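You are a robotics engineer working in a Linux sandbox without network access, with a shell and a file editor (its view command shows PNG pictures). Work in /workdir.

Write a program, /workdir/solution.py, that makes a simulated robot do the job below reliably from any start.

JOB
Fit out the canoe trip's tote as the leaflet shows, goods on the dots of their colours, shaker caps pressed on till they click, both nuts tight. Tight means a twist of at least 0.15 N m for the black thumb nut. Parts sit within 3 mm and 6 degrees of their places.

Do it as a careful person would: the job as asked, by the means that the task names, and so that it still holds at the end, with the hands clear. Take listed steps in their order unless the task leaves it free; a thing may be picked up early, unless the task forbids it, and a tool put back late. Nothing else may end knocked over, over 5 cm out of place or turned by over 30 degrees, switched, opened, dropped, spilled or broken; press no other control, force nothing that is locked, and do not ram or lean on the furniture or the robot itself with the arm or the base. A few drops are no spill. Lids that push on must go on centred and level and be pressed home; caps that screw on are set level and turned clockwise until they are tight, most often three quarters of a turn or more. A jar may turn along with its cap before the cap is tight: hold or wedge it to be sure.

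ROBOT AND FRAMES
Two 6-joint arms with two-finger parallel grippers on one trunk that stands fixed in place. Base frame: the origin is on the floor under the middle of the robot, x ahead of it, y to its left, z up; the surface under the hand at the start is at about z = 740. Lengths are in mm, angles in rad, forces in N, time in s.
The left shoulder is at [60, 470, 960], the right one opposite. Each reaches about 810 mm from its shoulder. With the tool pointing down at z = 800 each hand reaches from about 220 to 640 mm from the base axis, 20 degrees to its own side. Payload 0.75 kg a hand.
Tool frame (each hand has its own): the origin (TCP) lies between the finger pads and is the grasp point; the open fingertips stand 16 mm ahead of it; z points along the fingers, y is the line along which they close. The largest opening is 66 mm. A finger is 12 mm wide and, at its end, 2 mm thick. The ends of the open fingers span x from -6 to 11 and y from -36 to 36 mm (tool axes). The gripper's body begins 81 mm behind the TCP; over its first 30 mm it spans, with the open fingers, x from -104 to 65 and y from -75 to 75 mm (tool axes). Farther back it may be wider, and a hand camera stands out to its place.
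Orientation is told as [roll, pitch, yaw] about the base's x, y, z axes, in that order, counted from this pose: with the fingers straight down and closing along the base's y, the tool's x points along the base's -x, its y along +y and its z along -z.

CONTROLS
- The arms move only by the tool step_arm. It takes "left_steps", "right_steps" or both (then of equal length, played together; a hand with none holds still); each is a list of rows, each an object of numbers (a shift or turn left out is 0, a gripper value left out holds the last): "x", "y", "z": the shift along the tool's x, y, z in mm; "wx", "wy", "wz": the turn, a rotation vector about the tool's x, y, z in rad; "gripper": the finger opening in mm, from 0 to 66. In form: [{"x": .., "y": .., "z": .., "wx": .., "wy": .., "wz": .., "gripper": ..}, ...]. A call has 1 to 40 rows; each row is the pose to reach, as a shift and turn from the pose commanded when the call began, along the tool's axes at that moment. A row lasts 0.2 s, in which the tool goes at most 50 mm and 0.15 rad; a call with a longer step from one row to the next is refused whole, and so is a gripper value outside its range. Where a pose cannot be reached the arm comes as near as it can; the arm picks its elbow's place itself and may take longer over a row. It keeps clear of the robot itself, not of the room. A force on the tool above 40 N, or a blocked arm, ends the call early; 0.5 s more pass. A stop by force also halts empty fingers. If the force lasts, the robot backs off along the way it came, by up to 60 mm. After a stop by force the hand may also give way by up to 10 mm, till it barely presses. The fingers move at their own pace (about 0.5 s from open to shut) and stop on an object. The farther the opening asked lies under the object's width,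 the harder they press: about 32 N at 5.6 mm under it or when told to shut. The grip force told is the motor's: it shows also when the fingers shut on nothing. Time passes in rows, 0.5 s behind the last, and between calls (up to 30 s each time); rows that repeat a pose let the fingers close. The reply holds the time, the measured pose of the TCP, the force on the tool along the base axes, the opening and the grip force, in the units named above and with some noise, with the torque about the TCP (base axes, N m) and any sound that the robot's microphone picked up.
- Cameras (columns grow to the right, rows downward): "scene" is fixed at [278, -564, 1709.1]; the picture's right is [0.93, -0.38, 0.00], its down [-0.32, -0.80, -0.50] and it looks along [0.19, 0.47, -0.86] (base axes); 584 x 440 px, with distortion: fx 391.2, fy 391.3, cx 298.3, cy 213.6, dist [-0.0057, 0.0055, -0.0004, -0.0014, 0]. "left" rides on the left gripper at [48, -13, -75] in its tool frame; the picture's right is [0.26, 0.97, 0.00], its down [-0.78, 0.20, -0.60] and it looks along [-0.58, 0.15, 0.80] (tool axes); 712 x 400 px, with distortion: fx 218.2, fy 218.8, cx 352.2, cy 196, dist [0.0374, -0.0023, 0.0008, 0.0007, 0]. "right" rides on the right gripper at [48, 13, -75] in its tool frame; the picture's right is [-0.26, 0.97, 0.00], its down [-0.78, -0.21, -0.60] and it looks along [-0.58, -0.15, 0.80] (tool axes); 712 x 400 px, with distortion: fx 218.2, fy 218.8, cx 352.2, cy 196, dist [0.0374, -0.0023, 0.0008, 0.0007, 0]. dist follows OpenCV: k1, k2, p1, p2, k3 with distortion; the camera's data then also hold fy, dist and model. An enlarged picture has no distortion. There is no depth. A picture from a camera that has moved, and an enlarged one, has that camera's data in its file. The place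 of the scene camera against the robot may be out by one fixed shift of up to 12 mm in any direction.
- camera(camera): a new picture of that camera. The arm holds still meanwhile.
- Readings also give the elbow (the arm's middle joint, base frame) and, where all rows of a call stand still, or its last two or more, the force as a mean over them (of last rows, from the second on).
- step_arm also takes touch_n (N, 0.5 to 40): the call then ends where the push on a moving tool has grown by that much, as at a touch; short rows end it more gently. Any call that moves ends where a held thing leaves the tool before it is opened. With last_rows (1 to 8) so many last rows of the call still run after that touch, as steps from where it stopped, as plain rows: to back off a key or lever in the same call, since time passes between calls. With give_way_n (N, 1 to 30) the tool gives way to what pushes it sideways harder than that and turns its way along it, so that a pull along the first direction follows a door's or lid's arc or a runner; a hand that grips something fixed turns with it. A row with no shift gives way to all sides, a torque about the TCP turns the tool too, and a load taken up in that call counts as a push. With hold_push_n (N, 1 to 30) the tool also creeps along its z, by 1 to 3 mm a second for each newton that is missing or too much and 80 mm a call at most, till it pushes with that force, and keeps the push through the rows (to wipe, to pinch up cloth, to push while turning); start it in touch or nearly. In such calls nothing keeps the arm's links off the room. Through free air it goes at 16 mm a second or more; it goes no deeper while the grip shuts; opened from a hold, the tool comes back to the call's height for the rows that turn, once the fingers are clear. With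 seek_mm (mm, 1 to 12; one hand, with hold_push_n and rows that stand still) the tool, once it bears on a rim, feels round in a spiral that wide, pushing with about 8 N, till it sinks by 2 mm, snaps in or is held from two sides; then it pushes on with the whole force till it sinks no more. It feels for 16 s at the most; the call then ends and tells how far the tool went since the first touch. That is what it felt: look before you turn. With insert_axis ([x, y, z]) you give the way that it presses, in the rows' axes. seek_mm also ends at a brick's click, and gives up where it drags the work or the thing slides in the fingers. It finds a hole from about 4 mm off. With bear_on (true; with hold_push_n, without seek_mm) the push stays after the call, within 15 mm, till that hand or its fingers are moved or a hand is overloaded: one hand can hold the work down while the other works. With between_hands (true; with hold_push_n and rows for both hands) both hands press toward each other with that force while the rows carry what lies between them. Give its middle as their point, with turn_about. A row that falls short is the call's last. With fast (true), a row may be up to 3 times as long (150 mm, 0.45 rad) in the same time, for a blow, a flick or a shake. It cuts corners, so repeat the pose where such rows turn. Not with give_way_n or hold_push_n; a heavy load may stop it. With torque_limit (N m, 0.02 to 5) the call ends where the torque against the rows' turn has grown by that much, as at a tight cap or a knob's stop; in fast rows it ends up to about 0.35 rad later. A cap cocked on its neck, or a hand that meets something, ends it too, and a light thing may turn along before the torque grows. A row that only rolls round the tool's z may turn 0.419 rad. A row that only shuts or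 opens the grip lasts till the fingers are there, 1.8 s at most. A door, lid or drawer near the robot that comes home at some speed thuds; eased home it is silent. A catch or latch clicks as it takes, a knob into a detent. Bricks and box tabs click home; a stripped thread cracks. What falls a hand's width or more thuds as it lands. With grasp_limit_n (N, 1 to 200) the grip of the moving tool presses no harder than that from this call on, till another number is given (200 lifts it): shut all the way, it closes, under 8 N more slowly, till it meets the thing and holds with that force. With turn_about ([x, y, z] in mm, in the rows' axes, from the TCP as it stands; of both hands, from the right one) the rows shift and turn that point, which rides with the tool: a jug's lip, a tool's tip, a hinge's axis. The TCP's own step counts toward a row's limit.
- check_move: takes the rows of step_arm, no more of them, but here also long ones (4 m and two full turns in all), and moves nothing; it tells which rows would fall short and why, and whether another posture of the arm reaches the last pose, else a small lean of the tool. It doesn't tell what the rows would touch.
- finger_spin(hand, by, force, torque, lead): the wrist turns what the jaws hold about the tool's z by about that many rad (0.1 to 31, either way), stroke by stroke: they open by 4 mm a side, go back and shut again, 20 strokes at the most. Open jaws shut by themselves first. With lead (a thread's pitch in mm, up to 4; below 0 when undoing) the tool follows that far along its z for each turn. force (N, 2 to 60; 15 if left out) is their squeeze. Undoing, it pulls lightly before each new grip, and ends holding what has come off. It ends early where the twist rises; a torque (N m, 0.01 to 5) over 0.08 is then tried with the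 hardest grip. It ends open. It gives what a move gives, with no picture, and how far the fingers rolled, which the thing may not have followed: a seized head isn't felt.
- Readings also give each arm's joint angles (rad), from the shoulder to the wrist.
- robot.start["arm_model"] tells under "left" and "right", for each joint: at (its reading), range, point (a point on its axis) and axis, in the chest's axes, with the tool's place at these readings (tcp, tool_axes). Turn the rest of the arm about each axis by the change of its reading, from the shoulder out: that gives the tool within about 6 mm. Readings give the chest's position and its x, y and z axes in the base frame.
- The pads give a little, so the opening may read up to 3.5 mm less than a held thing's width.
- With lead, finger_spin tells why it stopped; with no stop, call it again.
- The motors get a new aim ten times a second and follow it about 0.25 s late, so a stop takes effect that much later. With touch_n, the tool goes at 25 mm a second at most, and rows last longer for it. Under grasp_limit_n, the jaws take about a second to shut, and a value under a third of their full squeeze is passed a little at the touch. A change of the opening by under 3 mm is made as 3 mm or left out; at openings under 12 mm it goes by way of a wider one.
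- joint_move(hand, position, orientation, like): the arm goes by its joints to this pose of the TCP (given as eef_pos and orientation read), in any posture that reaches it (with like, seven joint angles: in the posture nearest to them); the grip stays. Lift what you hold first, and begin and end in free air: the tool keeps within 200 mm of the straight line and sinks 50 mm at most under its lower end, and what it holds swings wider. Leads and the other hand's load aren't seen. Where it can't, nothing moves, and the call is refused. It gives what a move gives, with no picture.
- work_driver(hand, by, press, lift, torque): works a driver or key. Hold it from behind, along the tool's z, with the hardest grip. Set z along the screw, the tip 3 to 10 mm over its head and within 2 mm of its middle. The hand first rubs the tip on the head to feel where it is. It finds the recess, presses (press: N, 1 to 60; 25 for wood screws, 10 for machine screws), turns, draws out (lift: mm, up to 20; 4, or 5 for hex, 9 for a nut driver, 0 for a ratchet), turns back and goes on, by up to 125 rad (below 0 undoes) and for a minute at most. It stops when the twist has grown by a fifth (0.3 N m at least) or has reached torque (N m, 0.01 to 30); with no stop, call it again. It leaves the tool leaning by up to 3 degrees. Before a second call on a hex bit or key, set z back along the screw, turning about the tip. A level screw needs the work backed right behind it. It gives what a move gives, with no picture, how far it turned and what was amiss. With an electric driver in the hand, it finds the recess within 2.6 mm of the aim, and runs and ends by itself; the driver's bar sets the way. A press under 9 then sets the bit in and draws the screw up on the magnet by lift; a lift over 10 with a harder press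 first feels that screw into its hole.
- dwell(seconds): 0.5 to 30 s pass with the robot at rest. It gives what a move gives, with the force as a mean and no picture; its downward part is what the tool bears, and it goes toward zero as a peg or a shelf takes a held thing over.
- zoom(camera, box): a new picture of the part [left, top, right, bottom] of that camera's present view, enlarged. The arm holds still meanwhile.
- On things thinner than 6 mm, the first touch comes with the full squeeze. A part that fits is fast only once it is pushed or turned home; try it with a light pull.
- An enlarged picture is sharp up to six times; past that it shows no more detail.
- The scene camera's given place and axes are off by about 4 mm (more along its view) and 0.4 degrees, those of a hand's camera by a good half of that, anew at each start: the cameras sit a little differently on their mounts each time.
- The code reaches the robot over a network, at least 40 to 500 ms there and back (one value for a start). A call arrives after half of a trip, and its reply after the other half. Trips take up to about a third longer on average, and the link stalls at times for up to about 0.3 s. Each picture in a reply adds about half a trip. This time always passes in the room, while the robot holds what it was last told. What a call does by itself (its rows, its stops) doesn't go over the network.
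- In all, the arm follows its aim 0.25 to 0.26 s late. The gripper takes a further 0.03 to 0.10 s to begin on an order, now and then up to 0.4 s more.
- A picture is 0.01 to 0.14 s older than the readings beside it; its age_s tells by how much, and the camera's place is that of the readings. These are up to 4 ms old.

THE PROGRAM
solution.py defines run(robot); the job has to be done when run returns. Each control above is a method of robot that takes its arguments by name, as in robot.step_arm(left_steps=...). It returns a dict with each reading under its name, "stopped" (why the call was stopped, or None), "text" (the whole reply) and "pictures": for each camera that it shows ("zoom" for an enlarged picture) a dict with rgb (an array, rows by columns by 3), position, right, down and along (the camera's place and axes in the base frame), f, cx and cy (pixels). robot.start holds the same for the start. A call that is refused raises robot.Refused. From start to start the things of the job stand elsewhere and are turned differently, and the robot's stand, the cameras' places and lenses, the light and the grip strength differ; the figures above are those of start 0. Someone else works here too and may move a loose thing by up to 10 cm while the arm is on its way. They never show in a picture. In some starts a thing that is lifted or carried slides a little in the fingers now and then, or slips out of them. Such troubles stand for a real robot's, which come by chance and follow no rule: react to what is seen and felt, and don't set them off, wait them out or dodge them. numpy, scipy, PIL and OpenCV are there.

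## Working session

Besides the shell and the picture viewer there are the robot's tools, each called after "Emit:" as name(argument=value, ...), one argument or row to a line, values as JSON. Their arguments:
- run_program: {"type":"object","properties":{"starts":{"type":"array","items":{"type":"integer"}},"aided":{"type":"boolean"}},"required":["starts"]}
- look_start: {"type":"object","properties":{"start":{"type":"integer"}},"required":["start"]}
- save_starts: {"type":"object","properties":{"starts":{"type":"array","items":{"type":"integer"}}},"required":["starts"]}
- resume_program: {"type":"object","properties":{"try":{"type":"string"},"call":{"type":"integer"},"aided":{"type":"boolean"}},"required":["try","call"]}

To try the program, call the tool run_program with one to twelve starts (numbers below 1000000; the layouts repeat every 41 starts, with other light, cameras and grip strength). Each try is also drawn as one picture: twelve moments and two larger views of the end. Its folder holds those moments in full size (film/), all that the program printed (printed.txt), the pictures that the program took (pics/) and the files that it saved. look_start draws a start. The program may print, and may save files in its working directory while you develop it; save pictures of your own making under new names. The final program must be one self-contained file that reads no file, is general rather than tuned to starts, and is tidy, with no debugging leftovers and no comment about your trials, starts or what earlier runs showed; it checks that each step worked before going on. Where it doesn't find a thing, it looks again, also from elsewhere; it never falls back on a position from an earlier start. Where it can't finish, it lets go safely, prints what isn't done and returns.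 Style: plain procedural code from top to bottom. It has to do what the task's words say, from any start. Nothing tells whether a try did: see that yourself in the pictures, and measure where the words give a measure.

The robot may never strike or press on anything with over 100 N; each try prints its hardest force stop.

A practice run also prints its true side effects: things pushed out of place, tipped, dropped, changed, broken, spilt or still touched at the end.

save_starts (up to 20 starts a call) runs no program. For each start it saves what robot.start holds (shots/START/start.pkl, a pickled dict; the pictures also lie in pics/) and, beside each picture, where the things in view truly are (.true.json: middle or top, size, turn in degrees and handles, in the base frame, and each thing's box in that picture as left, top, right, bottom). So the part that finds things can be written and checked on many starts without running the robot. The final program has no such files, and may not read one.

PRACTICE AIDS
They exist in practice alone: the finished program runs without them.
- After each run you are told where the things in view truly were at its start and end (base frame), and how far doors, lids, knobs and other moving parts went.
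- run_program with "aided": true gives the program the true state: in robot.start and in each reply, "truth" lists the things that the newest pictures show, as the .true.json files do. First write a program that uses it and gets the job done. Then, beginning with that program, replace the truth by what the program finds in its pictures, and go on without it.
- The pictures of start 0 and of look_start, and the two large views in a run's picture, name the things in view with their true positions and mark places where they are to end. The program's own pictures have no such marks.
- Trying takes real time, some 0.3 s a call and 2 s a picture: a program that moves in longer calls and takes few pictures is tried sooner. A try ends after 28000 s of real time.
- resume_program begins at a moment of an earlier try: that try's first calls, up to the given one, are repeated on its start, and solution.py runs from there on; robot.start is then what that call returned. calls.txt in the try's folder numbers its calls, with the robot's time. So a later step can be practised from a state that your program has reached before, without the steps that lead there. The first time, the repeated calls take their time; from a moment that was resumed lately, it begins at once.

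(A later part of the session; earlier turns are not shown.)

```bash
cd /workdir/dev && wc -l src/*.py && cat src/01_base.py src/02_motion.py
```

```text
  194 src/01_base.py
  185 src/02_motion.py
  220 src/03_shapes.py
  159 src/04_travel.py
  226 src/05_vision.py
  174 src/06_calib.py
  196 src/07_survey.py
  143 src/08_plan.py
  200 src/09_handle.py
  142 src/10_arrange.py
  251 src/11_steps.py
 2090 total
"""Fit out the canoe trip's tote: dividers, goods, shaker caps, carrying bar and thumb nuts.

Poses are 4 x 4 matrices in the base frame, lengths are in mm and angles in rad. A thing is a dict with
its kind, its name and its pose; its frame lies at the middle of its foot, with z up.
"""
import math
import pickle, time, traceback  #DBG

import cv2
import numpy as np
from scipy.optimize import least_squares, linear_sum_assignment
from scipy.spatial import ConvexHull
from scipy.spatial.transform import Rotation

TABLE = 740.0
HANDS = ("left", "right")
SIDE = {"left": 1.0, "right": -1.0}
OTHER = {"left": "right", "right": "left"}
UP = np.array([0.0, 0.0, 1.0])

STATE = {}
ARMS = {}
THINGS = []
LOG = []  #DBG
def dbg(*a):  #DBG
    with open('dbg.txt', 'a') as f: print(f"[{STATE.get('calls', 0)} {STATE.get('time', 0):.0f}s]", *[np.round(v, 2).tolist() if isinstance(v, (np.ndarray, float, np.floating)) else v for v in a], file=f)  #DBG
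def six(T): return np.r_[T[:3, 3], np.degrees(turn_of(T))]  #DBG


class Trouble(Exception):
    """A step did not come out as it should."""


# ---------------------------------------------------------------- poses

def rot_x(a):
    c, s = math.cos(a), math.sin(a)
    return np.array([[1.0, 0, 0], [0, c, -s], [0, s, c]])


def rot_y(a):
    c, s = math.cos(a), math.sin(a)
    return np.array([[c, 0, s], [0, 1.0, 0], [-s, 0, c]])


def rot_z(a):
    c, s = math.cos(a), math.sin(a)
    return np.array([[c, -s, 0], [s, c, 0], [0, 0, 1.0]])


def rot_about(w):
    angle = math.sqrt(w[0] ** 2 + w[1] ** 2 + w[2] ** 2)
    if angle < 1e-15:
        return np.eye(3)
    k = np.array([[0, -w[2], w[1]], [w[2], 0, -w[0]], [-w[1], w[0], 0]]) / angle
    return np.eye(3) + math.sin(angle) * k + (1 - math.cos(angle)) * k @ k


def pose(place=(0, 0, 0), axes=None):
    T = np.eye(4)
    T[:3, 3] = place
    if axes is not None:
        T[:3, :3] = axes
    return T


def flat(x, y, yaw=0.0, z=TABLE):
    return pose((x, y, z), rot_z(yaw))


def inverse(T):
    return pose(-T[:3, :3].T @ T[:3, 3], T[:3, :3].T)


def apply(T, points):
    return np.asarray(points, float) @ T[:3, :3].T + T[:3, 3]


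def shifted(T, by):
    return pose(T[:3, 3] + by, T[:3, :3])


def turn_of(T):
    return Rotation.from_matrix(T[:3, :3]).as_rotvec()


def twist_of(T):
    return np.concatenate([T[:3, 3], turn_of(T)])


def twisted(x):
    return pose(x[:3], rot_about(x[3:6]))


def yaw_of(T):
    return math.atan2(T[1, 0], T[0, 0])


def tilt_of(T):
    return math.acos(min(1.0, max(-1.0, T[2, 2])))


def wrapped(a):
    return (a + math.pi) % (2 * math.pi) - math.pi


def heading(a):
    return np.array([math.cos(a), math.sin(a), 0.0])


def between(A, B, t):
    return pose(A[:3, 3] + t * (B[:3, 3] - A[:3, 3]), A[:3, :3] @ rot_about(t * turn_of(inverse(A) @ B)))


def pointing_down(yaw, lean=0.0):
    """Tool axes with the camera looking toward yaw, and the fingers leaning that way by lean."""
    return rot_z(yaw) @ rot_y(math.pi - lean)


# ---------------------------------------------------------------- kinematics

UPPER_ARM = np.array([60.0, 0.0, 300.0])
FOREARM = 300.0
WRIST_TO_TCP = 200.0
SHOULDER = {hand: np.array([60.0, 470.0 * SIDE[hand], 960.0]) for hand in HANDS}
JOINT_LOW = np.array([-2.9, -1.7, 0.5, -2.2, 0.2, -2.92])
JOINT_HIGH = np.array([2.9, 1.15, 2.75, 2.2, 2.12, 2.92])
MOUNT = {hand: pose((47.72, -12.63 * SIDE[hand], -75.0),
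                    rot_z(-math.pi / 2 - 0.2587 * SIDE[hand]) @ rot_x(0.6395) @ rot_z(math.pi)) for hand in HANDS}


def links(hand, q):
    """The elbow, the wrist and the tool pose at these six joint angles."""
    way = -SIDE[hand]
    axes = rot_z(way * q[0]) @ rot_y(q[1])
    elbow = SHOULDER[hand] + axes @ UPPER_ARM
    axes = axes @ rot_y(q[2])
    wrist = elbow + FOREARM * axes[:, 2]
    axes = axes @ rot_z(way * q[3]) @ rot_y(q[4]) @ rot_z(way * q[5])
    return elbow, wrist, pose(wrist + WRIST_TO_TCP * axes[:, 2], axes)


def forward(hand, q):
    return links(hand, q)[2]


def backward(hand, T):
    """The joint angles, elbow up, for a tool pose; beyond its reach the arm is taken as stretched."""
    way = -SIDE[hand]
    x, y, z = T[:3, 3] - WRIST_TO_TCP * T[:3, 2] - SHOULDER[hand]
    upper, crook = math.hypot(UPPER_ARM[0], UPPER_ARM[2]), math.atan2(UPPER_ARM[0], UPPER_ARM[2])
    bend = math.acos(min(1.0, max(-1.0, (x * x + y * y + z * z - upper ** 2 - FOREARM ** 2) / (2 * upper * FOREARM))))
    swing = math.atan2(y, x)
    lift = (math.atan2(math.hypot(x, y), z) - crook
            - math.atan2(FOREARM * math.sin(bend), upper + FOREARM * math.cos(bend)))
    W = (rot_z(swing) @ rot_y(lift + bend + crook)).T @ T[:3, :3]
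    return np.array([way * swing, lift, bend + crook, way * math.atan2(W[1, 2], W[0, 2]),
                     math.acos(min(1.0, max(-1.0, W[2, 2]))), way * math.atan2(W[2, 1], -W[2, 0])])


def joint_errors(q, trim):
    """How far the links truly stand from the motors' readings: offsets, sag under their weight and gearing."""
    fore = q[1] + q[2]
    on_wrist = 0.7 * (math.sin(fore) * math.cos(q[4]) + math.cos(fore) * math.sin(q[4]) * math.cos(q[3]))
    on_elbow = 3.7 * math.sin(fore) + on_wrist
    on_shoulder = 6.4 * math.sin(q[1] + 0.2) + on_elbow
    on_roll = -0.7 * math.sin(fore) * math.sin(q[4]) * math.sin(q[3])
    load = np.array([0.0, on_shoulder - 7, on_elbow - 3.5, on_roll, on_wrist, 0.0])
    return trim[0:6] + trim[12:18] * load + trim[18:24] * (q - (0.7, 0.4, 1.2, 0.0, 1.3, 0.0))


def true_stand(hand, trim):
    return shifted(twisted(trim[24:30]), SHOULDER[hand]) @ pose(-SHOULDER[hand])


def true_tool(hand, q, trim=None):
    if trim is None:
        return ARMS[hand]["stand"] @ forward(hand, q + joint_errors(q, ARMS[hand]["trim"]))
    return true_stand(hand, trim) @ forward(hand, q + joint_errors(q, trim))


def true_mount(hand, trim=None):
    return MOUNT[hand] @ twisted((ARMS[hand]["trim"] if trim is None else trim)[6:12])


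def joints_for(hand, T, spare=0.0):
    """The motor angles that truly put the tool at T, or None where that is out of reach."""
    real = backward(hand, inverse(ARMS[hand]["stand"]) @ T)
    if real[2] < JOINT_LOW[2] - 0.1:
        return None
    q = real - joint_errors(real - ARMS[hand]["trim"][:6], ARMS[hand]["trim"])
    return q if (q > JOINT_LOW + spare).all() and (q < JOINT_HIGH - spare).all() else None


# ---------------------------------------------------------------- motion

PLAY = np.array([4.5, 12.0, 8.0, 3.0, 4.0, 4.0]) * 1e-3
STIFFNESS = np.array([85.0, 235.0, 210.0, 25.0, 85.0, 10.0])
OPEN = 66.0
SPREAD = np.random.default_rng(0).random(20000)


def note(reply):
    """Take in the readings of a reply."""
    STATE["text"] = reply["text"]
    STATE['calls'] = STATE.get('calls', -1) + 1; STATE['time'] = reply.get('time_s', STATE.get('time', 0))  #DBG
    if 'truth' in reply: STATE['truth'] = reply['truth']  #DBG
    for hand in HANDS:
        if hand + "_eef_pos" in reply:
            arm = ARMS[hand]
            axes = Rotation.from_euler("xyz", reply[hand + "_orientation"]).as_matrix() @ pointing_down(0.0)
            arm["read"] = pose(reply[hand + "_eef_pos"], axes)
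            arm["q"] = backward(hand, pose(arm["read"][:3, 3] + arm["bias"][:3], rot_about(arm["bias"][3:]) @ axes))
            arm["width"] = reply[hand + "_width"]
            arm["force"] = np.array(reply[hand + "_contact_force"])
            arm["torque"] = np.array(reply[hand + "_wrist_torque"])
            carry_along(hand)
    return reply


def carry_along(hand):
    held = ARMS[hand]["held"]
    if held is not None:
        held["pose"] = tool(hand) @ held["in hand"]


def wake(robot):
    STATE.clear()
    STATE["robot"] = robot
    THINGS.clear()
    for hand in HANDS:
        ARMS[hand] = {"trim": np.zeros(30), "stand": np.eye(4), "bias": np.zeros(6), "slack": np.zeros(6), "held": None, "looks": 0}
    note(robot.start)
    for arm in ARMS.values():
        arm["aim"] = arm["q"].copy()


def tool(hand):
    return true_tool(hand, ARMS[hand]["q"])


def restart(hand):
    """After a stop, or a move that the robot made by itself, the command lies where the arm is."""
    ARMS[hand].update(aim=ARMS[hand]["q"].copy(), slack=np.zeros(6))


def play_rows(hand, path, pressing=False, grip=None, **options):
    """Send one row for each set of joint angles, leading each joint by the play that its friction takes up."""
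    arm = ARMS[hand]
    while len(path):
        start = inverse(forward(hand, arm["aim"] + arm["slack"]))
        aim, slack, rows = arm["aim"], arm["slack"], []
        for q in path[:40]:
            lead = np.clip(slack + 4 * (q - aim), -PLAY, PLAY)
            step = twist_of(start @ forward(hand, q + lead))
            if rows and np.linalg.norm(step[3:]) > 2.6:
                break
            aim, slack = q, lead
            rows.append(dict(zip(("x", "y", "z", "wx", "wy", "wz"), map(float, step))))
            if grip is not None:
                rows[-1]["gripper"] = float(grip)
        path = path[len(rows):]
        reply = note(STATE["robot"].step_arm(**{hand + "_steps": rows}, **options))
        arm.update(aim=aim if pressing else arm["q"].copy(), slack=slack)
        extra = [l for l in reply['text'].split('\n') if not l.startswith(('time_s', 'left_', 'right_', 'chest')) and 'joints allow' not in l]  #DBG
        if extra: dbg('  !!', hand, extra)  #DBG
        if STATE.get('trace'): dbg('      rows', hand, len(rows), 'miss', tool(hand)[:3, 3] - true_tool(hand, aim)[:3, 3], 'F', arm['force'], 'w', arm['width'])  #DBG
        if reply["stopped"] or "out of reach" in reply["text"]:
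            restart(hand)
            return False
    return True


def paced(hand, path, pace):
    """Fill in a path of joint angles so that no row is longer than pace, with a gentle start and end."""
    path = np.array(path)
    fine = np.concatenate([np.linspace(a, b, 2 + int(np.abs(b - a).max() / 0.05))[1:] for a, b in zip(path, path[1:])])
    fine = np.vstack([path[:1], fine])
    poses = [forward(hand, q) for q in fine]
    steps = [max(np.linalg.norm(b[:3, 3] - a[:3, 3]) / pace, np.linalg.norm(b[:3, :3] - a[:3, :3]) / 1.414 / (pace / 330),
                 1e-6) for a, b in zip(poses, poses[1:])]
    along = np.concatenate([[0], np.cumsum(steps)])
    count = int(along[-1] + (2.0 if along[-1] > 1 else 1.0))
    weights = np.minimum(1.0, np.minimum(np.arange(count), np.arange(count)[::-1]) * 0.5 + 0.5)
    marks = np.cumsum(weights) / weights.sum() * along[-1]
    return [np.array([np.interp(mark, along, joint) for joint in fine.T]) for mark in marks]


def sweep(hand, path, pace=30.0, **options):
    return play_rows(hand, paced(hand, [ARMS[hand]["aim"], *path], pace), **options)


def line_to(hand, A, B, spacing=10.0):
    """Joint angles along the straight line from A to B, or None where it leaves the arm's reach."""
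    count = 1 + int(max(np.linalg.norm(B[:3, 3] - A[:3, 3]), 150 * np.linalg.norm(turn_of(inverse(A) @ B))) / spacing)
    path = [joints_for(hand, between(A, B, (i + 1) / count), -0.07) for i in range(count)]
    if any(q is None for q in path) or any(np.abs(a - b).max() > 1 for a, b in zip(path, path[1:])):
        return None
    return path


def posture(hand, T):
    q = joints_for(hand, T, -0.07)
    if q is None:
        raise Trouble(f"the {hand} hand can't reach its place")
    return q


def aimed(hand):
    return true_tool(hand, ARMS[hand]["aim"])


def glide(hand, T, pace=15.0, **options):
    """Move the tool along a straight line to T."""
    path = line_to(hand, aimed(hand), T, min(pace, 10.0))
    if path is None:
        raise Trouble(f"the {hand} hand can't reach along its line")
    return sweep(hand, path, pace, **options)


def set_fingers(hand, width, **options):
    """Open or shut the fingers while the arm keeps its command."""
    note(STATE["robot"].step_arm(**{hand + "_steps": [{"gripper": float(width)}] * 3}, **options))


def close_on(hand, width):
    """Bring the fingers gently up to a thing of that width, then squeeze it."""
    openings = [width + 2, width - 1.5, width - 4.5] if width > 16 else []
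    note(STATE["robot"].step_arm(**{hand + "_steps": [{"gripper": float(w)} for w in openings + [0, 0, 0]]}))


def press(hand, point, forces, sound):
    """Push straight down at a point with each force in turn until the sound is heard, and ease off again.

    Each joint is sent as far beyond its place as its share of the load bends it, so nothing pushes sideways.
    """
    arm = ARMS[hand]
    start, local, heard = arm["q"].copy(), apply(inverse(tool(hand)), point), False
    levers = np.array([point[2] - apply(true_tool(hand, start + 1e-4 * unit), local)[2] for unit in np.eye(6)]) / 0.1
    for force in forces:
        goal = start + force * levers / STIFFNESS
        went = play_rows(hand, [*np.linspace(arm["aim"], goal, 6)[1:], goal], pressing=True)
        heard = sound in STATE["text"]
        dbg('    press', force, apply(tool(hand), local) - point, arm['force'])  #DBG
        if heard or not went:
            break
    play_rows(hand, np.linspace(arm["aim"], arm["q"], 6)[1:])
    return heard


def roll(hand, by, step, **options):
    """Turn the wrist alone, clockwise as the hand sees it; returns whether it went all the way."""
    aim = ARMS[hand]["aim"]
    goal = aim + (0, 0, 0, 0, 0, -SIDE[hand] * by)
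    return play_rows(hand, [*np.linspace(aim, goal, 2 + int(abs(by) / step))[1:], goal, goal], pressing=True, **options)


def settle(hand, T, marks, within, run_in=13.0):
    """Bring the tool down to T so that the marks (tool frame) are right to within that much sideways.

    A joint stops most evenly when it has been running, so every try comes from above with a slight turn that
    keeps all joints moving. What is left of the miss is averaged over the tries and taken out.
    """
    arm, goal, middle = ARMS[hand], posture(hand, T), apply(T, np.mean(marks, axis=0))
    starts = [joints_for(hand, pose(middle + run_in * UP, rot_about(0.035 * turn - 0.0175)) @ pose(-middle) @ T, -0.15)
              for turn in SPREAD[:180].reshape(-1, 3)]
    run = max((goal - q for q in starts if q is not None), key=lambda run: np.abs(run / (5, 9, 9, 13, 13, 3)).min(), default=0 * goal)
    for attempt in range(14):
        rows = paced(hand, [arm["aim"], goal - run], 15.0) + [goal - run * t for t in (1.0, 0.72, 0.46, 0.24, 0.08, 0.0)]
        if not play_rows(hand, rows, pressing=True):
            raise Trouble(f"the {hand} hand met something")
        arm["aim"] = arm["aim"] + (arm["q"] - arm["aim"]) / min(attempt + 1.3, 4)
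        miss = apply(tool(hand), marks) - apply(T, marks)
        allowed = within * (1 + 0.08 * attempt)
        if np.linalg.norm(miss[:, :2], axis=1).max() < allowed and np.abs(miss[:, 2]).max() < 0.6 + allowed:
            break
    dbg('    settle', hand, attempt + 1, np.linalg.norm(miss[:, :2], axis=1).max(), miss[:, 2])  #DBG
```

```bash
cd /workdir/dev && cat src/03_shapes.py src/04_travel.py src/05_vision.py
```

```text
# ---------------------------------------------------------------- shapes
# A shape holds convex solids (as planes), points on its sharp edges with their directions, and barrels:
# round parts (one end, its radius, the other end, its radius) whose outline depends on the view.

PLANES = 20
FLOOR = 9.0
WALL = 52.0
POST = 150.0
STUD = 176.0
STUD_X = 146.5
PITCH = 66.0
DOT_RADIUS = 16.75
RACK_ROWS = (0.0, 40.0, 80.0, 120.0)
GOODS = {
    "oil flask": ("flask", -1.5, 0.5, (0.09, 0.08, -0.56)),
    "syrup flask": ("flask", -0.5, 0.5, (0.01, -0.41, -0.69)),
    "soap flask": ("flask", 0.5, 0.5, (-0.90, -0.32, 0.37)),
    "match tin": ("tin", 1.5, 0.5, (-0.28, -0.10, 0.23)),
    "salt shaker": ("shaker", -1.5, -0.5, (0.32, 0.49, 0.74)),
    "pepper shaker": ("shaker", -0.5, -0.5, (-0.87, -0.71, -0.40)),
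    "cinnamon shaker": ("shaker", 0.5, -0.5, (-0.23, -0.51, -0.54)),
    "chili shaker": ("shaker", 1.5, -0.5, (-0.01, -0.83, -0.67)),
}
DOTS = np.array([(column * PITCH, row * PITCH, FLOOR) for _, column, row, _ in GOODS.values()])
DOT_TINTS = np.array([tint for *_, tint in GOODS.values()])


def hull(corners):
    corners = np.asarray(corners, float)
    planes = ConvexHull(corners).equations
    planes = planes[np.unique(np.round(planes * (200, 200, 200, 5)), axis=0, return_index=True)[1]]
    assert len(planes) <= PLANES, len(planes)  #DBG
    middle = (corners.min(0) + corners.max(0)) / 2
    return np.resize(planes, (PLANES, 4)), middle, np.linalg.norm(corners - middle, axis=1).max(), corners


def block(xs, ys, zs):
    return hull([(x, y, z) for x in xs for y in ys for z in zs])


def drum(x, y, z0, r0, z1, r1):
    turns = np.arange(16) * math.pi / 8
    return hull([(x + r * math.cos(a), y + r * math.sin(a), z) for z, r in ((z0, r0), (z1, r1)) for a in turns])


def edge(*corners):
    rows = []
    for a, b in zip(np.array(corners, float), np.array(corners[1:], float)):
        length = np.linalg.norm(b - a)
        count = max(1, round(length))
        rows += [np.concatenate([a + (b - a) * (i + 0.5) / count, (b - a) / length]) for i in range(count)]
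    return np.array(rows)


def ring(x, y, z, radius):
    a = np.linspace(0, 2 * math.pi, max(12, round(2 * math.pi * radius)), endpoint=False)
    return np.column_stack([x + radius * np.cos(a), y + radius * np.sin(a), 0 * a + z, -np.sin(a), np.cos(a), 0 * a])


def shape(solids, edges=(), barrels=()):
    planes, middles, radii, corners = zip(*solids)
    return {"planes": np.array(planes), "middles": np.array(middles), "radii": np.array(radii), "corners": corners,
            "barrels": list(barrels), "edges": np.vstack(list(edges) + [np.zeros((0, 6))])}


def tote_shape():
    solids = [block((-139.5, 139.5), (-73.5, 73.5), (0, FLOOR))]
    edges = [ring(x, y, z + 0.2, DOT_RADIUS) for x, y, z in DOTS] + [edge((-129.5, -68.5, WALL), (129.5, -68.5, WALL))]
    barrels = []
    for s in (-1, 1):
        solids += [block((-139.5, 139.5), (63.5 * s, 73.5 * s), (0, WALL)), block((129.5 * s, 139.5 * s), (-73.5, 73.5), (0, WALL)),
                   hull([(s * STUD_X + u * a, v * b, z) for u in (-1, 1) for v in (-1, 1) for a, b in ((7, 11.8), (5.8, 13))
                         for z in (4, POST)]), drum(s * STUD_X, 0, POST, 3, STUD, 3)]
        barrels += [((s * STUD_X, 0, POST + 2), 2.9, (s * STUD_X, 0, STUD - 2), 2.9)]
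        barrels += [((s * STUD_X + u, v, WALL + 10), 2, (s * STUD_X + u, v, POST - 4), 2) for u in (-5, 5) for v in (-11, 11)]
        edges += [edge((-139, 73.5 * s, WALL), (139, 73.5 * s, WALL))]
        for x in (-PITCH, 0, PITCH):
            for u in (-1, 1):
                edges += [edge((x + 4.3 * u, 63.5 * s, WALL), (x + 4.3 * u, 68.5 * s, WALL)),
                          edge((x + 2.9 * u, 63.5 * s, FLOOR + 10), (x + 2.9 * u, 63.5 * s, WALL - 4))]
        for a, b in ((-129.5, -70.3), (-61.7, -4.3), (4.3, 61.7), (70.3, 129.5)):
            edges += [edge((a, 63.5 * s, WALL), (b, 63.5 * s, WALL))]
        for v in (-1, 1):
            edges += [edge((129.5 * s, 63.5 * v, WALL), (129.5 * s, 4.3 * v, WALL), (134.5 * s, 4.3 * v, WALL)),
                      edge((139.5 * s, 73 * v, WALL), (139.5 * s, 15 * v, WALL)),
                      edge((129.5 * s, 2.9 * v, FLOOR + 10), (129.5 * s, 2.9 * v, WALL - 4))]
    return shape(solids, edges, barrels)


def turned_shape(profile, rings):
    """A round thing, from the (height, radius) corners of its profile and those that show as rings."""
    parts = [(z0, r0, z1, r1) for (z0, r0), (z1, r1) in zip(profile, profile[1:]) if z1 > z0]
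    return shape([drum(0, 0, *part) for part in parts], [ring(0, 0, z, r) for z, r in rings],
                 [((0, 0, z0), r0, (0, 0, z1), r1) for z0, r0, z1, r1 in parts if z1 - z0 > 8])


def divider_shape(half, slots, mouth):
    """A divider whose slots open toward its top (mouth 1) or its foot (mouth -1)."""
    open_z, root_z, shut_z = 30 + 29.8 * mouth, 30 - 0.5 * mouth, 30 - 29.8 * mouth
    ends = [-half] + [x + d for x in slots for d in (-2.9, 2.9)] + [half]
    solids = [block((-half, half), (-2.5, 2.5), (shut_z, root_z))]
    solids += [block(span, (-2.5, 2.5), (shut_z, open_z)) for span in zip(ends[::2], ends[1::2])]
    edges = [edge((x, -2.5, 59.8), (x, 2.5, 59.8)) for x in (-half, half)]
    for y in (-2.5, 2.5):
        edges += [edge((-half + 2, y, shut_z), (half - 2, y, shut_z))]
        edges += [edge((a + 2, y, open_z), (b - 2, y, open_z)) for a, b in zip(ends[::2], ends[1::2])]
        edges += [edge((x, y, 2), (x, y, 59.8)) for x in (-half, half)]
        edges += [edge((x, y, root_z), (x, y, open_z - 2 * mouth)) for x in ends[1:-1]]
    return shape(solids, edges)


def bar_shape():
    solids = [hull([(x, s * y, 8 + t * z) for x in (-136, 136) for s in (-1, 1) for t in (-1, 1) for y, z in ((12, 5), (9, 8))])]
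    barrels = [((-130, y, z), 4.7, (130, y, z), 4.7) for y in (-7, 7) for z in (5, 11)]
    edges = []
    for x in (-STUD_X, STUD_X):
        solids.append(drum(x, 0, 0, 13, 16, 13))
        barrels.append(((x, 0, 0), 12.9, (x, 0, 16), 12.9))
        edges += [ring(x, 0, 0, 12.9), ring(x, 0, 16, 12.9)] + [ring(x, 0, 16, 3.67)] * 2
    return shape(solids, edges, barrels)


def finger_shape(s):
    rows = ((16.5, -2, 8.5, 0, 2), (-35, -21, 23, 4.5, 24.5), (-50, -27, 30, 6.5, 27), (-72, -25, 25, 7.5, 28))
    return shape([hull([(x, s * y, z) for z, x0, x1, y0, y1 in rows for x in (x0, x1) for y in (y0, y1)])])


def palm_shape(s):
    return shape([block((-18, 18), (-75, 75), (-96, -70)), block((38, 65), (-26 * s, 0), (-90, -66)),
                  block((-104, -55), (-21, 21), (-137, -96)), block((-55, 60), (-21, 21), (-130, -96)),
                  drum(0, 0, -230, 45, -130, 45)])


SHAPES = {
    "table": shape([block((0, 690), (-650, 650), (-40, 0))], [edge((350, 650, 0), (0, 650, 0), (0, -650, 0), (350, -650, 0))]),
    "leaflet": shape([hull([(x, y, z) for y in (-212, 212) for x, z in ((0, 0), (152, 263), (200, 0))])],
                     [edge((0, -212, 0), (0, 212, 0)), edge((48.5, -202, 84), (48.5, 202, 84))]),
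    "tote": tote_shape(),
    "long divider": divider_shape(133.8, (-PITCH, 0, PITCH), 1),
    "short divider": divider_shape(67.9, (0,), -1),
    "rack": shape([block((-76, 76), (-24, 144), (0, 8))]
                  + [block((28 * s, 52 * s), (y + 3.3 * t, y + 8.3 * t), (0, 22))
                     for s in (-1, 1) for t in (-1, 1) for y in RACK_ROWS]),
    "bar": bar_shape(),
    "shaker": turned_shape([(0, 23.9), (73.8, 23.9), (73.8, 18), (84, 18)], [(0, 23.9), (73.8, 23.9), (73.8, 18), (84, 18)]),
    "capped shaker": turned_shape([(0, 23.9), (85, 23.9), (85, 22.9), (89, 22.9)], [(0, 23.9), (74.4, 23.9), (89, 22.9)]),
    "flask": turned_shape([(0, 24.3), (88, 24.3), (100, 13.3), (114, 13.2)], [(0, 24.3), (88, 24.3), (100, 13.3), (114, 13.2)]),
    "tin": turned_shape([(0, 23.3), (84, 23.3), (84, 23.5), (93.5, 23.5), (95, 22)], [(0, 23.3), (84, 23.5), (95, 22)]),
    "cap": turned_shape([(0, 23.8), (10, 23.8), (10, 22.9), (14, 22.9)], [(0, 23.8), (14, 22.9)]),
    "nut": turned_shape([(0, 13.7), (12, 13.6)], [(0, 13.7), (12, 13.5), (12, 3.37), (12, 3.37)]),
    "finger+": finger_shape(1),
    "finger-": finger_shape(-1),
    "left palm": palm_shape(1),
    "right palm": palm_shape(-1),
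    "base": shape([block((-300, 168), (-585, 585), (700, 830))] + [drum(x, y, 830, 100, 960, 100) for x, y, _ in SHOULDER.values()]),
    "limb": shape([drum(0, 0, -40, 45, FOREARM, 35)]),
}


def fingers(T, width):
    return [{"kind": "finger+", "pose": T @ pose((0, width / 2, 0))}, {"kind": "finger-", "pose": T @ pose((0, -width / 2, 0))}]


def arm_parts(hand, q, width):
    """The fingers, the palm and the two limbs of an arm, as things."""
    T = true_tool(hand, q)
    joints = [SHOULDER[hand], links(hand, q)[0], apply(T, (0, 0, -WRIST_TO_TCP))]
    parts = fingers(T, width) + [{"kind": hand + " palm", "pose": T}]
    for start, (x, y, z) in zip(joints, np.diff(joints, axis=0)):
        parts.append({"kind": "limb", "pose": pose(start, rot_z(math.atan2(y, x)) @ rot_y(math.atan2(math.hypot(x, y), z)))})
    return parts


def other_arm(hand):
    return arm_parts(OTHER[hand], ARMS[OTHER[hand]]["q"], ARMS[OTHER[hand]]["width"])


def forget(thing):
    THINGS[:] = [known for known in THINGS if known is not thing]


def riders_of(thing):
    return [rider for rider in THINGS if rider.get("on") is thing]


def put(thing, T):
    """Give a thing a new pose; what stands on it goes along."""
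    for rider in riders_of(thing):
        rider["pose"] = T @ inverse(thing["pose"]) @ rider["pose"]
    thing["pose"] = T


def solids_of(things, grow=0.0):
    """The planes, middles and radii of all solids of these things, in the base frame."""
    planes, middles, radii = [np.zeros((0, PLANES, 4))], [np.zeros((0, 3))], [np.zeros(0)]
    for thing in things:
        form = SHAPES[thing["kind"]]
        planes.append(form["planes"] @ inverse(thing["pose"]) - (0, 0, 0, grow))
        middles.append(apply(thing["pose"], form["middles"]))
        radii.append(form["radii"] + 2 * abs(grow))
    return np.concatenate(planes), np.concatenate(middles), np.concatenate(radii)


def hidden(points, eye, solids):
    """Which of the points have one of the solids between them and the eye."""
    planes, middles, radii = solids
    rays = points - eye
    length = np.linalg.norm(rays, axis=1, keepdims=True)
    along = np.clip((rays / length) @ (middles - eye).T, 0, length)
    point, solid = np.nonzero(((middles - eye) ** 2).sum(1) - along * (2 * (rays / length) @ (middles - eye).T - along) < radii ** 2)
    near = np.einsum("nkj,nj->nk", planes[solid, :, :3], points[point]) + planes[solid, :, 3]
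    far = (planes[..., :3] @ eye + planes[..., 3])[solid]
    cut = near / np.where(near == far, 1e-9, near - far)
    enter = np.where(near > 0, np.where(far > 0, 2.0, cut), 0.0).max(1, initial=0)
    leave = np.where((near <= 0) & (far > 0), cut, 1.0).min(1, initial=1)
    result = np.zeros(len(points), bool)
    result[point[enter < leave]] = True
    return result


# ---------------------------------------------------------------- keeping clear

FAR = 30.0
BASE = solids_of([{"kind": "base", "pose": np.eye(4)}])


def skin(corners, step):
    """Points about step apart on a convex solid, its corners and edges first."""
    count = int(2 * np.ptp(corners, axis=0).max() / step) + 1
    shares = np.array([(i, j, count - i - j) for i in range(count + 1) for j in range(count + 1 - i)]) / count
    shares = shares[np.argsort(-(shares == 0).sum(1), kind="stable")]
    points = np.einsum("sk,fkj->sfj", shares, corners[ConvexHull(corners).simplices]).reshape(-1, 3)
    return points[np.unique(np.floor(points / step), axis=0, return_index=True)[1]]


def skin_of(thing):
    form = SHAPES[thing["kind"]]
    if "skin" not in form:
        form["skin"] = np.vstack([skin(corners, max(6.0, radius / 7 if radius > 150 else min(11.0, radius / 7)))
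                                  for corners, radius in zip(form["corners"], form["radii"])])
    return form["skin"]


def gap(points, solids):
    """How far the points stay from the solids, up to FAR."""
    planes, low, high = solids[0], points.min(0), points.max(0)
    nearest = planes[..., :3] @ ((low + high) / 2) + planes[..., 3] - np.abs(planes[..., :3]) @ ((high - low) / 2)
    planes = planes[nearest.max(1, initial=-FAR) < FAR].transpose(1, 0, 2).reshape(-1, 4).astype(np.float32)
    depths = planes[:, :3] @ points.T.astype(np.float32) + planes[:, 3:]
    return float(depths.reshape(PLANES, -1).max(0).min(initial=FAR))


def room_for(parts, solids):
    return min(gap(apply(part["pose"], skin_of(part)), solids) for part in parts)


def off_base(hand, q):
    """How far the hand stays from the robot's own base, both truly and as the arm's controller reckons it."""
    tools = [T for T in (forward(hand, q), true_tool(hand, q)) if T[0, 3] < 430]
    return min([room_for(fingers(T, OPEN) + [{"kind": hand + " palm", "pose": T}], BASE) for T in tools], default=FAR)


def obstacles(hand, *but):
    """The solids that this hand has to keep clear of."""
    but += (ARMS[hand]["held"],)
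    things = solids_of([thing for thing in THINGS if not any(thing is one for one in but)])
    return tuple(np.concatenate(pair) for pair in zip(things, solids_of(other_arm(hand), 8.0)))


def moving_parts(hand, q):
    parts, held = arm_parts(hand, q, ARMS[hand]["width"]), ARMS[hand]["held"]
    if held is not None:
        parts.append({"kind": held["kind"], "pose": parts[2]["pose"] @ held["in hand"]})
    return parts[:3] + parts[4:]


def leg(hand, a, b):
    """Joint angles along the line from a to b, with the wrist turned so that a held thing stays upright."""
    count, held = 1 + int(np.abs((b - a) * (600, 600, 450, 250, 250, 150)).max() / 12), ARMS[hand]["held"]
    path = list(np.linspace(a, b, count + 1))
    if held is not None:
        ups = [forward(hand, q)[:3, :3] @ held["in hand"][:3, 2] for q in path]
        for i in range(1, count):
            T, up = forward(hand, path[i]), ups[0] + (ups[-1] - ups[0]) * i / count
            axes = rot_about(np.cross(ups[i], up)) @ T[:3, :3]
            path[i] = backward(hand, pose(T[:3, 3] + WRIST_TO_TCP * (axes[:, 2] - T[:3, 2]), axes))
    return path


def leg_is_clear(hand, path, solids, ends):
    """Whether the arm can follow the path with room to spare; near the ends it need have no more room than there."""
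    path = np.array(path)
    if (path < JOINT_LOW - 0.1).any() or (path > JOINT_HIGH + 0.1).any() or np.abs(np.diff(path, axis=0)).max() > 0.4:
        return False
    for q in path[np.argsort(SPREAD[:len(path)])]:
        parts = moving_parts(hand, q)
        wanted = min([14.0] + [room - 1.5 + 0.1 * np.linalg.norm(parts[2]["pose"][:3, 3] - place) for place, room in ends])
        if min(room_for(parts, solids), off_base(hand, q)) < wanted:
            return False
    return True


def raised(hand, q, rise):
    """Joint angles for the tool that much higher, leaning and drawn in as far as the arm's reach asks."""
< truncated lines 305-318 >
...), solids), off_base(hand, q)))
            for q in (start, goal)]

    def legs_through(*stops):
        stops = [start] + [q for q in stops if q is not None] + [goal]
        for a, b in zip(stops, stops[1:]):
            key = a.tobytes() + b.tobytes()
            if key not in known:
                path = leg(hand, a, b)
                known[key] = path if leg_is_clear(hand, path, solids, ends) else None
            if known[key] is None:
                return None
        return [known[a.tobytes() + b.tobytes()] for a, b in zip(stops, stops[1:])]

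    rises, above = np.array([0, 25, 55, 90, 130, 180, 240]), []
    for q in (start, goal):
        lowest = min(apply(part["pose"], skin_of(part))[:, 2].min() for part in moving_parts(hand, q))
        least = max(0.0, TABLE + 125 - lowest) if np.linalg.norm(ends[0][0] - ends[1][0]) > 90 else 0.0
        above.append([raised(hand, q, rise) if rise else None for rise in least + rises])
    for i, j in sorted(np.ndindex(len(rises), len(rises)), key=sum):
        legs = legs_through(above[0][i], above[1][j])
        if legs:
            return legs
    for _ in range(150):
        a, b = (side[rng.integers(5)] for side in above)
        middle = raised(hand, (start + goal) / 2 + rng.normal(size=6) * (0.3, 0.15, 0.3, 0, 0, 0.5), rng.uniform(40, 220))
        held = ARMS[hand]["held"]
        if middle is not None and (held is None or tilt_of(true_tool(hand, middle) @ held["in hand"]) < 0.45):
            legs = legs_through(a, middle, b)
            if legs:
                return legs
    return None


def follow(hand, legs):
    pace = 40.0 if ARMS[hand]["held"] is None else 25.0
    if not play_rows(hand, [q for path in legs for q in paced(hand, path, pace) + [path[-1]]]):
        raise Trouble(f"the {hand} hand was stopped on its way")


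def parking(hand):
    return joints_for(hand, pose((290, 430 * SIDE[hand], 1090), pointing_down(0.0)))


def park(hand):
    """Draw the hand back to its own side, high above everything."""
    if np.abs(ARMS[hand]["q"] - parking(hand)).max() > 0.15:
        legs = route(hand, ARMS[hand]["aim"], parking(hand))
        if legs is None:
            raise Trouble(f"the {hand} hand can't draw back")
        follow(hand, legs)


def travel(hand, goal):
    """Take the hand to a posture by a clear way, with the other one out of that way."""
    park(OTHER[hand])
    legs = route(hand, ARMS[hand]["aim"], goal)
    if legs is None:
        raise Trouble(f"the {hand} hand finds no clear way")
    follow(hand, legs)


# ---------------------------------------------------------------- pictures and edge fits

WIDE = {"f": 218.2, "cx": 352.2, "cy": 196.0, "size": (712, 400)}


def project(view, points):
    seen = apply(inverse(view["pose"]), points)
    depth = np.maximum(seen[..., 2:], 1e-3)
    return view["f"] * seen[..., :2] / depth + (view["cx"], view["cy"])


def in_frame(view, pixels, margin=3):
    return ((pixels >= margin) & (pixels <= np.array(view["size"]) - 1 - margin)).all(-1)


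def wide_view(hand, T):
    return dict(WIDE, pose=T @ true_mount(hand))


def snap(hand, points=None, margin=8):
    """An enlarged picture from a hand's camera, of its whole view or of the part that holds the points."""
    arm = ARMS[hand]
    box = np.array([0, 0, *WIDE["size"]], float)
    if points is not None:
        view = wide_view(hand, tool(hand))
        pixels = np.clip(project(view, points), 0, WIDE["size"])
        middle, half = (pixels.max(0) + pixels.min(0)) / 2, (pixels.max(0) - pixels.min(0)) / 2 + margin
        half = min(356.0, max(half[0], half[1] * 1.78, 60.0)) * np.array([1, 1 / 1.78])
        middle = np.clip(middle, half, WIDE["size"] - half)
        box = np.concatenate([middle - half, middle + half])
    picture = note(STATE["robot"].zoom(camera=hand, box=[round(v) for v in box]))["pictures"]["zoom"]
    axes = Rotation.from_matrix(np.array([picture["right"], picture["down"], picture["along"]]).T).as_matrix()
    read = pose(picture["position"], axes) @ inverse(MOUNT[hand])
    arm["looks"] += 1
    bias = np.concatenate([read[:3, 3] - arm["read"][:3, 3], turn_of(read @ inverse(arm["read"]))])
    arm["bias"] += (bias - arm["bias"]) / min(arm["looks"], 8)
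    q = arm["q"] = backward(hand, read)
    carry_along(hand)
    rgb = np.asarray(picture["rgb"], np.uint8)
    view = {"hand": hand, "q": q, "tool": true_tool(hand, q), "width": arm["width"], "rgb": rgb, "size": rgb.shape[1::-1],
            "f": picture["f"], "cx": picture["cx"], "cy": picture["cy"]}
    view["pose"] = view["tool"] @ true_mount(hand)
    view["hands"] = fingers(view["tool"], arm["width"]) + other_arm(hand)
    view['call'] = STATE['calls']; LOG.append(('view', {k: (cv2.imencode('.jpg', v, [1, 97])[1] if k == 'rgb' else v) for k, v in view.items()}, [dict(t) for t in THINGS], STATE.get('truth'), {h: ARMS[h]['trim'].copy() for h in HANDS}))  #DBG
    return view


def toned(view, coarse=1):
    """The picture with its dark parts lifted and its grain smoothed."""
    if ("toned", coarse) not in view:
        view["toned", coarse] = cv2.GaussianBlur(np.sqrt(view["rgb"].astype(np.float32) * 255), (0, 0), 0.4 + 0.4 * coarse)
    return view["toned", coarse]


def sampled(image, pixels, outside=None):
    border = {"borderMode": cv2.BORDER_REPLICATE} if outside is None else {"borderValue": (outside,) * 3}
    return cv2.remap(image, pixels.astype(np.float32), None, cv2.INTER_LINEAR, **border)


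def covered(view, points):
    """Which of the points lie behind the robot's fingers or its other arm."""
    return hidden(points, view["pose"][:3, 3], solids_of(view["hands"], 0.8))


def outline(view, thing, others):
    """The visible edge points of a thing: their places, their pixels and the edges' normals in the picture."""
    form, eye = SHAPES[thing["kind"]], view["pose"][:3, 3]
    rows = [form["edges"]]
    near = apply(inverse(thing["pose"]), eye)
    for a, ra, b, rb in form["barrels"]:
        axis = np.subtract(b, a)
        share = (near - a) @ axis / (axis @ axis)
        aside = near - a - share * axis
        reach, radius = np.linalg.norm(aside), ra + (rb - ra) * share
        if abs(radius) < reach:
            for s in (-1, 1):
                out = rot_about(axis / np.linalg.norm(axis) * s * math.acos(radius / reach)) @ aside / reach
                rows.append(edge(a + ra * out, b + rb * out))
    rows = np.vstack(rows)
    points = apply(thing["pose"], rows[:, :3])
    pixels = project(view, points)
    along = project(view, points + rows[:, 3:] @ thing["pose"][:3, :3].T) - pixels
    length = np.linalg.norm(along, axis=1)
    keep = np.flatnonzero(in_frame(view, pixels) & (length > 4 * SPREAD[:len(rows)]))
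    keep = keep[~hidden(points[keep], eye, solids_of([thing], -0.4))]
    keep = keep[~hidden(points[keep], eye, solids_of([t for t in others if t is not thing], -0.3))]
    keep = keep[~covered(view, points[keep])]
    along = along[keep] / length[keep, None]
    return points[keep], pixels[keep], np.column_stack([along[:, 1], -along[:, 0]])


def edge_profiles(view, pixels, normals, reach, coarse):
    """The colour contrast across each edge point, in half steps from -reach to reach; a step is coarse pixels."""
    steps = np.arange(-2 * reach - 2, 2 * reach + 3) / 2 * coarse
    across = pixels[:, None] + steps[:, None] * normals[:, None]
    along = np.column_stack([-normals[:, 1], normals[:, 0]])[:, None]
    colours = sum(sampled(toned(view, coarse), across + k * coarse * along) for k in (-1.5, 0.0, 1.5)) / 3
    contrast = np.linalg.norm(colours[:, 4:] - colours[:, :-4], axis=2)
    return np.where(in_frame(view, across[:, 2:-2], 1), contrast, 0)


def edge_rates(view, points, normals):
    """How far each edge moves across itself in the picture for a shift of its point, in pixels per mm."""
    seen = apply(inverse(view["pose"]), points)
    rates = np.column_stack([normals, -(normals * seen[:, :2]).sum(1) / seen[:, 2]]) * view["f"] / seen[:, 2:]
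    return rates @ view["pose"][:3, :3].T


def loose(item, shift, turn=0.0, about=None):
    """A thing or view whose pose a fit may change, by about that many mm and degrees along the axes of about."""
    sigma = np.concatenate([np.broadcast_to(shift, 3), np.radians(np.broadcast_to(turn, 3))])
    return {"item": item, "first": item["pose"], "about": item["pose"] if about is None else about,
            "sigma": np.maximum(sigma, (1e-3, 1e-3, 1e-3, 1e-6, 1e-6, 1e-6))}


def gather(views, things, free, reach, doubt):
    """Edge profiles of the things in the views, with how each answers to the free poses (in sigmas).

    The profiles are made coarse enough for doubt sigmas to move an edge by no more than a few steps.
    """
    profiles, slopes, owners = [], [], []
    others = THINGS + [t for t in things if not any(t is known for known in THINGS)]
    for view in views:
        for index, thing in enumerate(things):
            points, pixels, normals = outline(view, thing, others)
            if not len(points):
                continue
            rates = edge_rates(view, points, normals)
            slope = np.zeros((len(points), 6 * len(free)))
            for k, entry in enumerate(free):
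                way = 1 if entry["item"] is thing or entry["item"] is thing.get("on") else -1 if entry["item"] is view else 0
                if way:
                    local = rates @ entry["about"][:3, :3]
                    arms = apply(inverse(entry["about"]), points)
                    slope[:, 6 * k:6 * k + 6] = way * np.hstack([local, np.cross(arms, local)]) * entry["sigma"]
            coarse = int(np.clip(round(doubt * np.median(np.linalg.norm(slope, axis=1)) / 5), 1, 5))
            profiles.append(edge_profiles(view, pixels, normals, reach, coarse))
            slopes.append(slope / coarse)
            owners.append(np.full(len(points), index))
    if not profiles:
        return np.zeros((0, 4 * reach + 1)), np.zeros((0, 6 * len(free))), np.zeros(0, int)
    return np.vstack(profiles), np.vstack(slopes), np.concatenate(owners)


def edge_peaks(profiles):
    """Where each profile has its peaks, as a strength from 0 to 1, and the peaks' places to a part of a step."""
    left, middle, right = profiles[:, :-2], profiles[:, 1:-1], profiles[:, 2:]
    peak = (middle > left) & (middle >= right) & (middle > 3.0)
    fine = np.where(peak, 0.5 * (left - right) / np.minimum(left - 2 * middle + right, -1e-6), 0)
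    places = (np.arange(middle.shape[1]) - middle.shape[1] // 2 + fine) / 2
    return np.where(peak, middle ** 2 / (middle ** 2 + 10.0 ** 2), 0), places


def best_guess(strength, slopes, state, rng):
    """Search all free poses at once for the shift that puts most edges on peaks."""
    pick = rng.permutation(len(slopes))[:500]
    strength, slopes = strength[pick].astype(np.float32), slopes[pick]
    worth = max(10.0, len(pick) / 6)
    rows, middle = np.arange(len(pick)), strength.shape[1] // 2
    guesses, spread = np.zeros((1, len(state))), 1.0
    for blur, count, keep in ((6.0, 3000, 30), (4.0, 1500, 15), (2.5, 900, 6), (2.0, 500, 1)):
        table = cv2.sepFilter2D(strength, -1, np.exp(-0.5 * (np.arange(-18, 19) / blur) ** 2), np.ones(1), borderType=cv2.BORDER_CONSTANT)
        table = np.minimum(table, 1.0)
        table[:, [0, -1]] = table.mean()
        scale = np.minimum(spread, blur / (1e-6 + np.sqrt((slopes ** 2).mean(0)))) if spread < 1 else 1.0
        trials = np.vstack([guesses, guesses[rng.integers(len(guesses), size=count)] + scale * rng.normal(size=(count, len(state)))])
        places = np.clip(np.rint(2 * trials @ slopes.T).astype(int) + middle, 0, 2 * middle)
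        score = table[rows, places].mean(1) * worth - 0.5 * ((trials + state) ** 2).sum(1) / 2
        guesses, spread = trials[np.argsort(-score)[:keep]], spread * 0.4
    return guesses[0]


def fit(views, things, free, reach=12):
    """Change the free poses so that the things' edges lie on those in the pictures.

    Returns for each thing the share of its visible edge points that found an edge and their number, and leaves
    in each free entry how sure its pose now is (spread, in mm and rad) and what the pictures told of it (weight).
    """
    rng = np.random.default_rng(1)
    state = np.zeros(6 * len(free))
    for width, doubt in ((reach, 1.0), (4, 0.5), (2, 0.2), (1, 0.0)):
        first = doubt == 1.0
        profiles, slopes, owners = gather(views, things, free, reach if first else 2 * width + 1, doubt)
        if len(profiles) < 6:
            for entry in free:
                entry.update(spread=entry["sigma"], weight=np.zeros((6, 6)))
            return [(0.0, 0)] * len(things)
        strength, places = edge_peaks(profiles)
        change = best_guess(strength, slopes, state, rng) if first else np.zeros(len(state))
        for _ in range(4):
            off = places - (slopes @ change)[:, None]
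            merit = strength / (1 + (off / (2.0 if first else max(0.7, 0.6 * width))) ** 2) ** 2
            best = np.arange(len(merit)), merit.argmax(1)
            weights = merit[best]
            told = slopes.T @ (slopes * weights[:, None])
            change = np.linalg.solve(told + np.eye(len(state)), slopes.T @ (weights * places[best]) - state)
        state += change
        for k, entry in enumerate(free):
            move = entry["about"] @ twisted(state[6 * k:6 * k + 6] * entry["sigma"]) @ inverse(entry["about"])
            put(entry["item"], move @ entry["first"])
    spread = np.sqrt(np.diag(np.linalg.inv(told + np.eye(len(state)))))
    for k, entry in enumerate(free):
        part = slice(6 * k, 6 * k + 6)
        entry.update(spread=spread[part] * entry["sigma"], weight=told[part, part] / np.outer(entry["sigma"], entry["sigma"]))
    found = np.where(np.abs(off[best]) < 1.3, strength[best], 0)
    return [(found[owners == i].mean() if (owners == i).any() else 0.0, int((owners == i).sum())) for i in range(len(things))]


def overall(shares):
    """The share of all the edge points of several things that found an edge."""
    shares = np.reshape(shares, (-1, 2))
    return shares[:, 0] @ shares[:, 1] / (shares[:, 1].sum() + 5)


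def plan_view(view, z, corner, size, cell):
    """The picture laid onto the level plane at height z, and where in it that plane is in sight of the camera."""
    x, y = np.meshgrid(corner[0] + cell * np.arange(size[0]), corner[1] + cell * np.arange(size[1]))
    pixels = project(view, np.dstack([x, y, 0 * x + z]))
    if "clear" not in view:
        u, v = np.meshgrid(np.arange(0, view["size"][0] + 4, 4.0), np.arange(0, view["size"][1] + 4, 4.0))
        rays = np.column_stack([(u.ravel() - view["cx"]) / view["f"], (v.ravel() - view["cy"]) / view["f"], np.ones(u.size)])
        view["clear"] = (~covered(view, apply(view["pose"], 130 * rays))).reshape(u.shape).astype(np.float32)
    seen = (sampled(view["clear"], pixels / 4, 0) > 0.99) & in_frame(view, pixels, 1)
    return sampled(toned(view), pixels), seen
```

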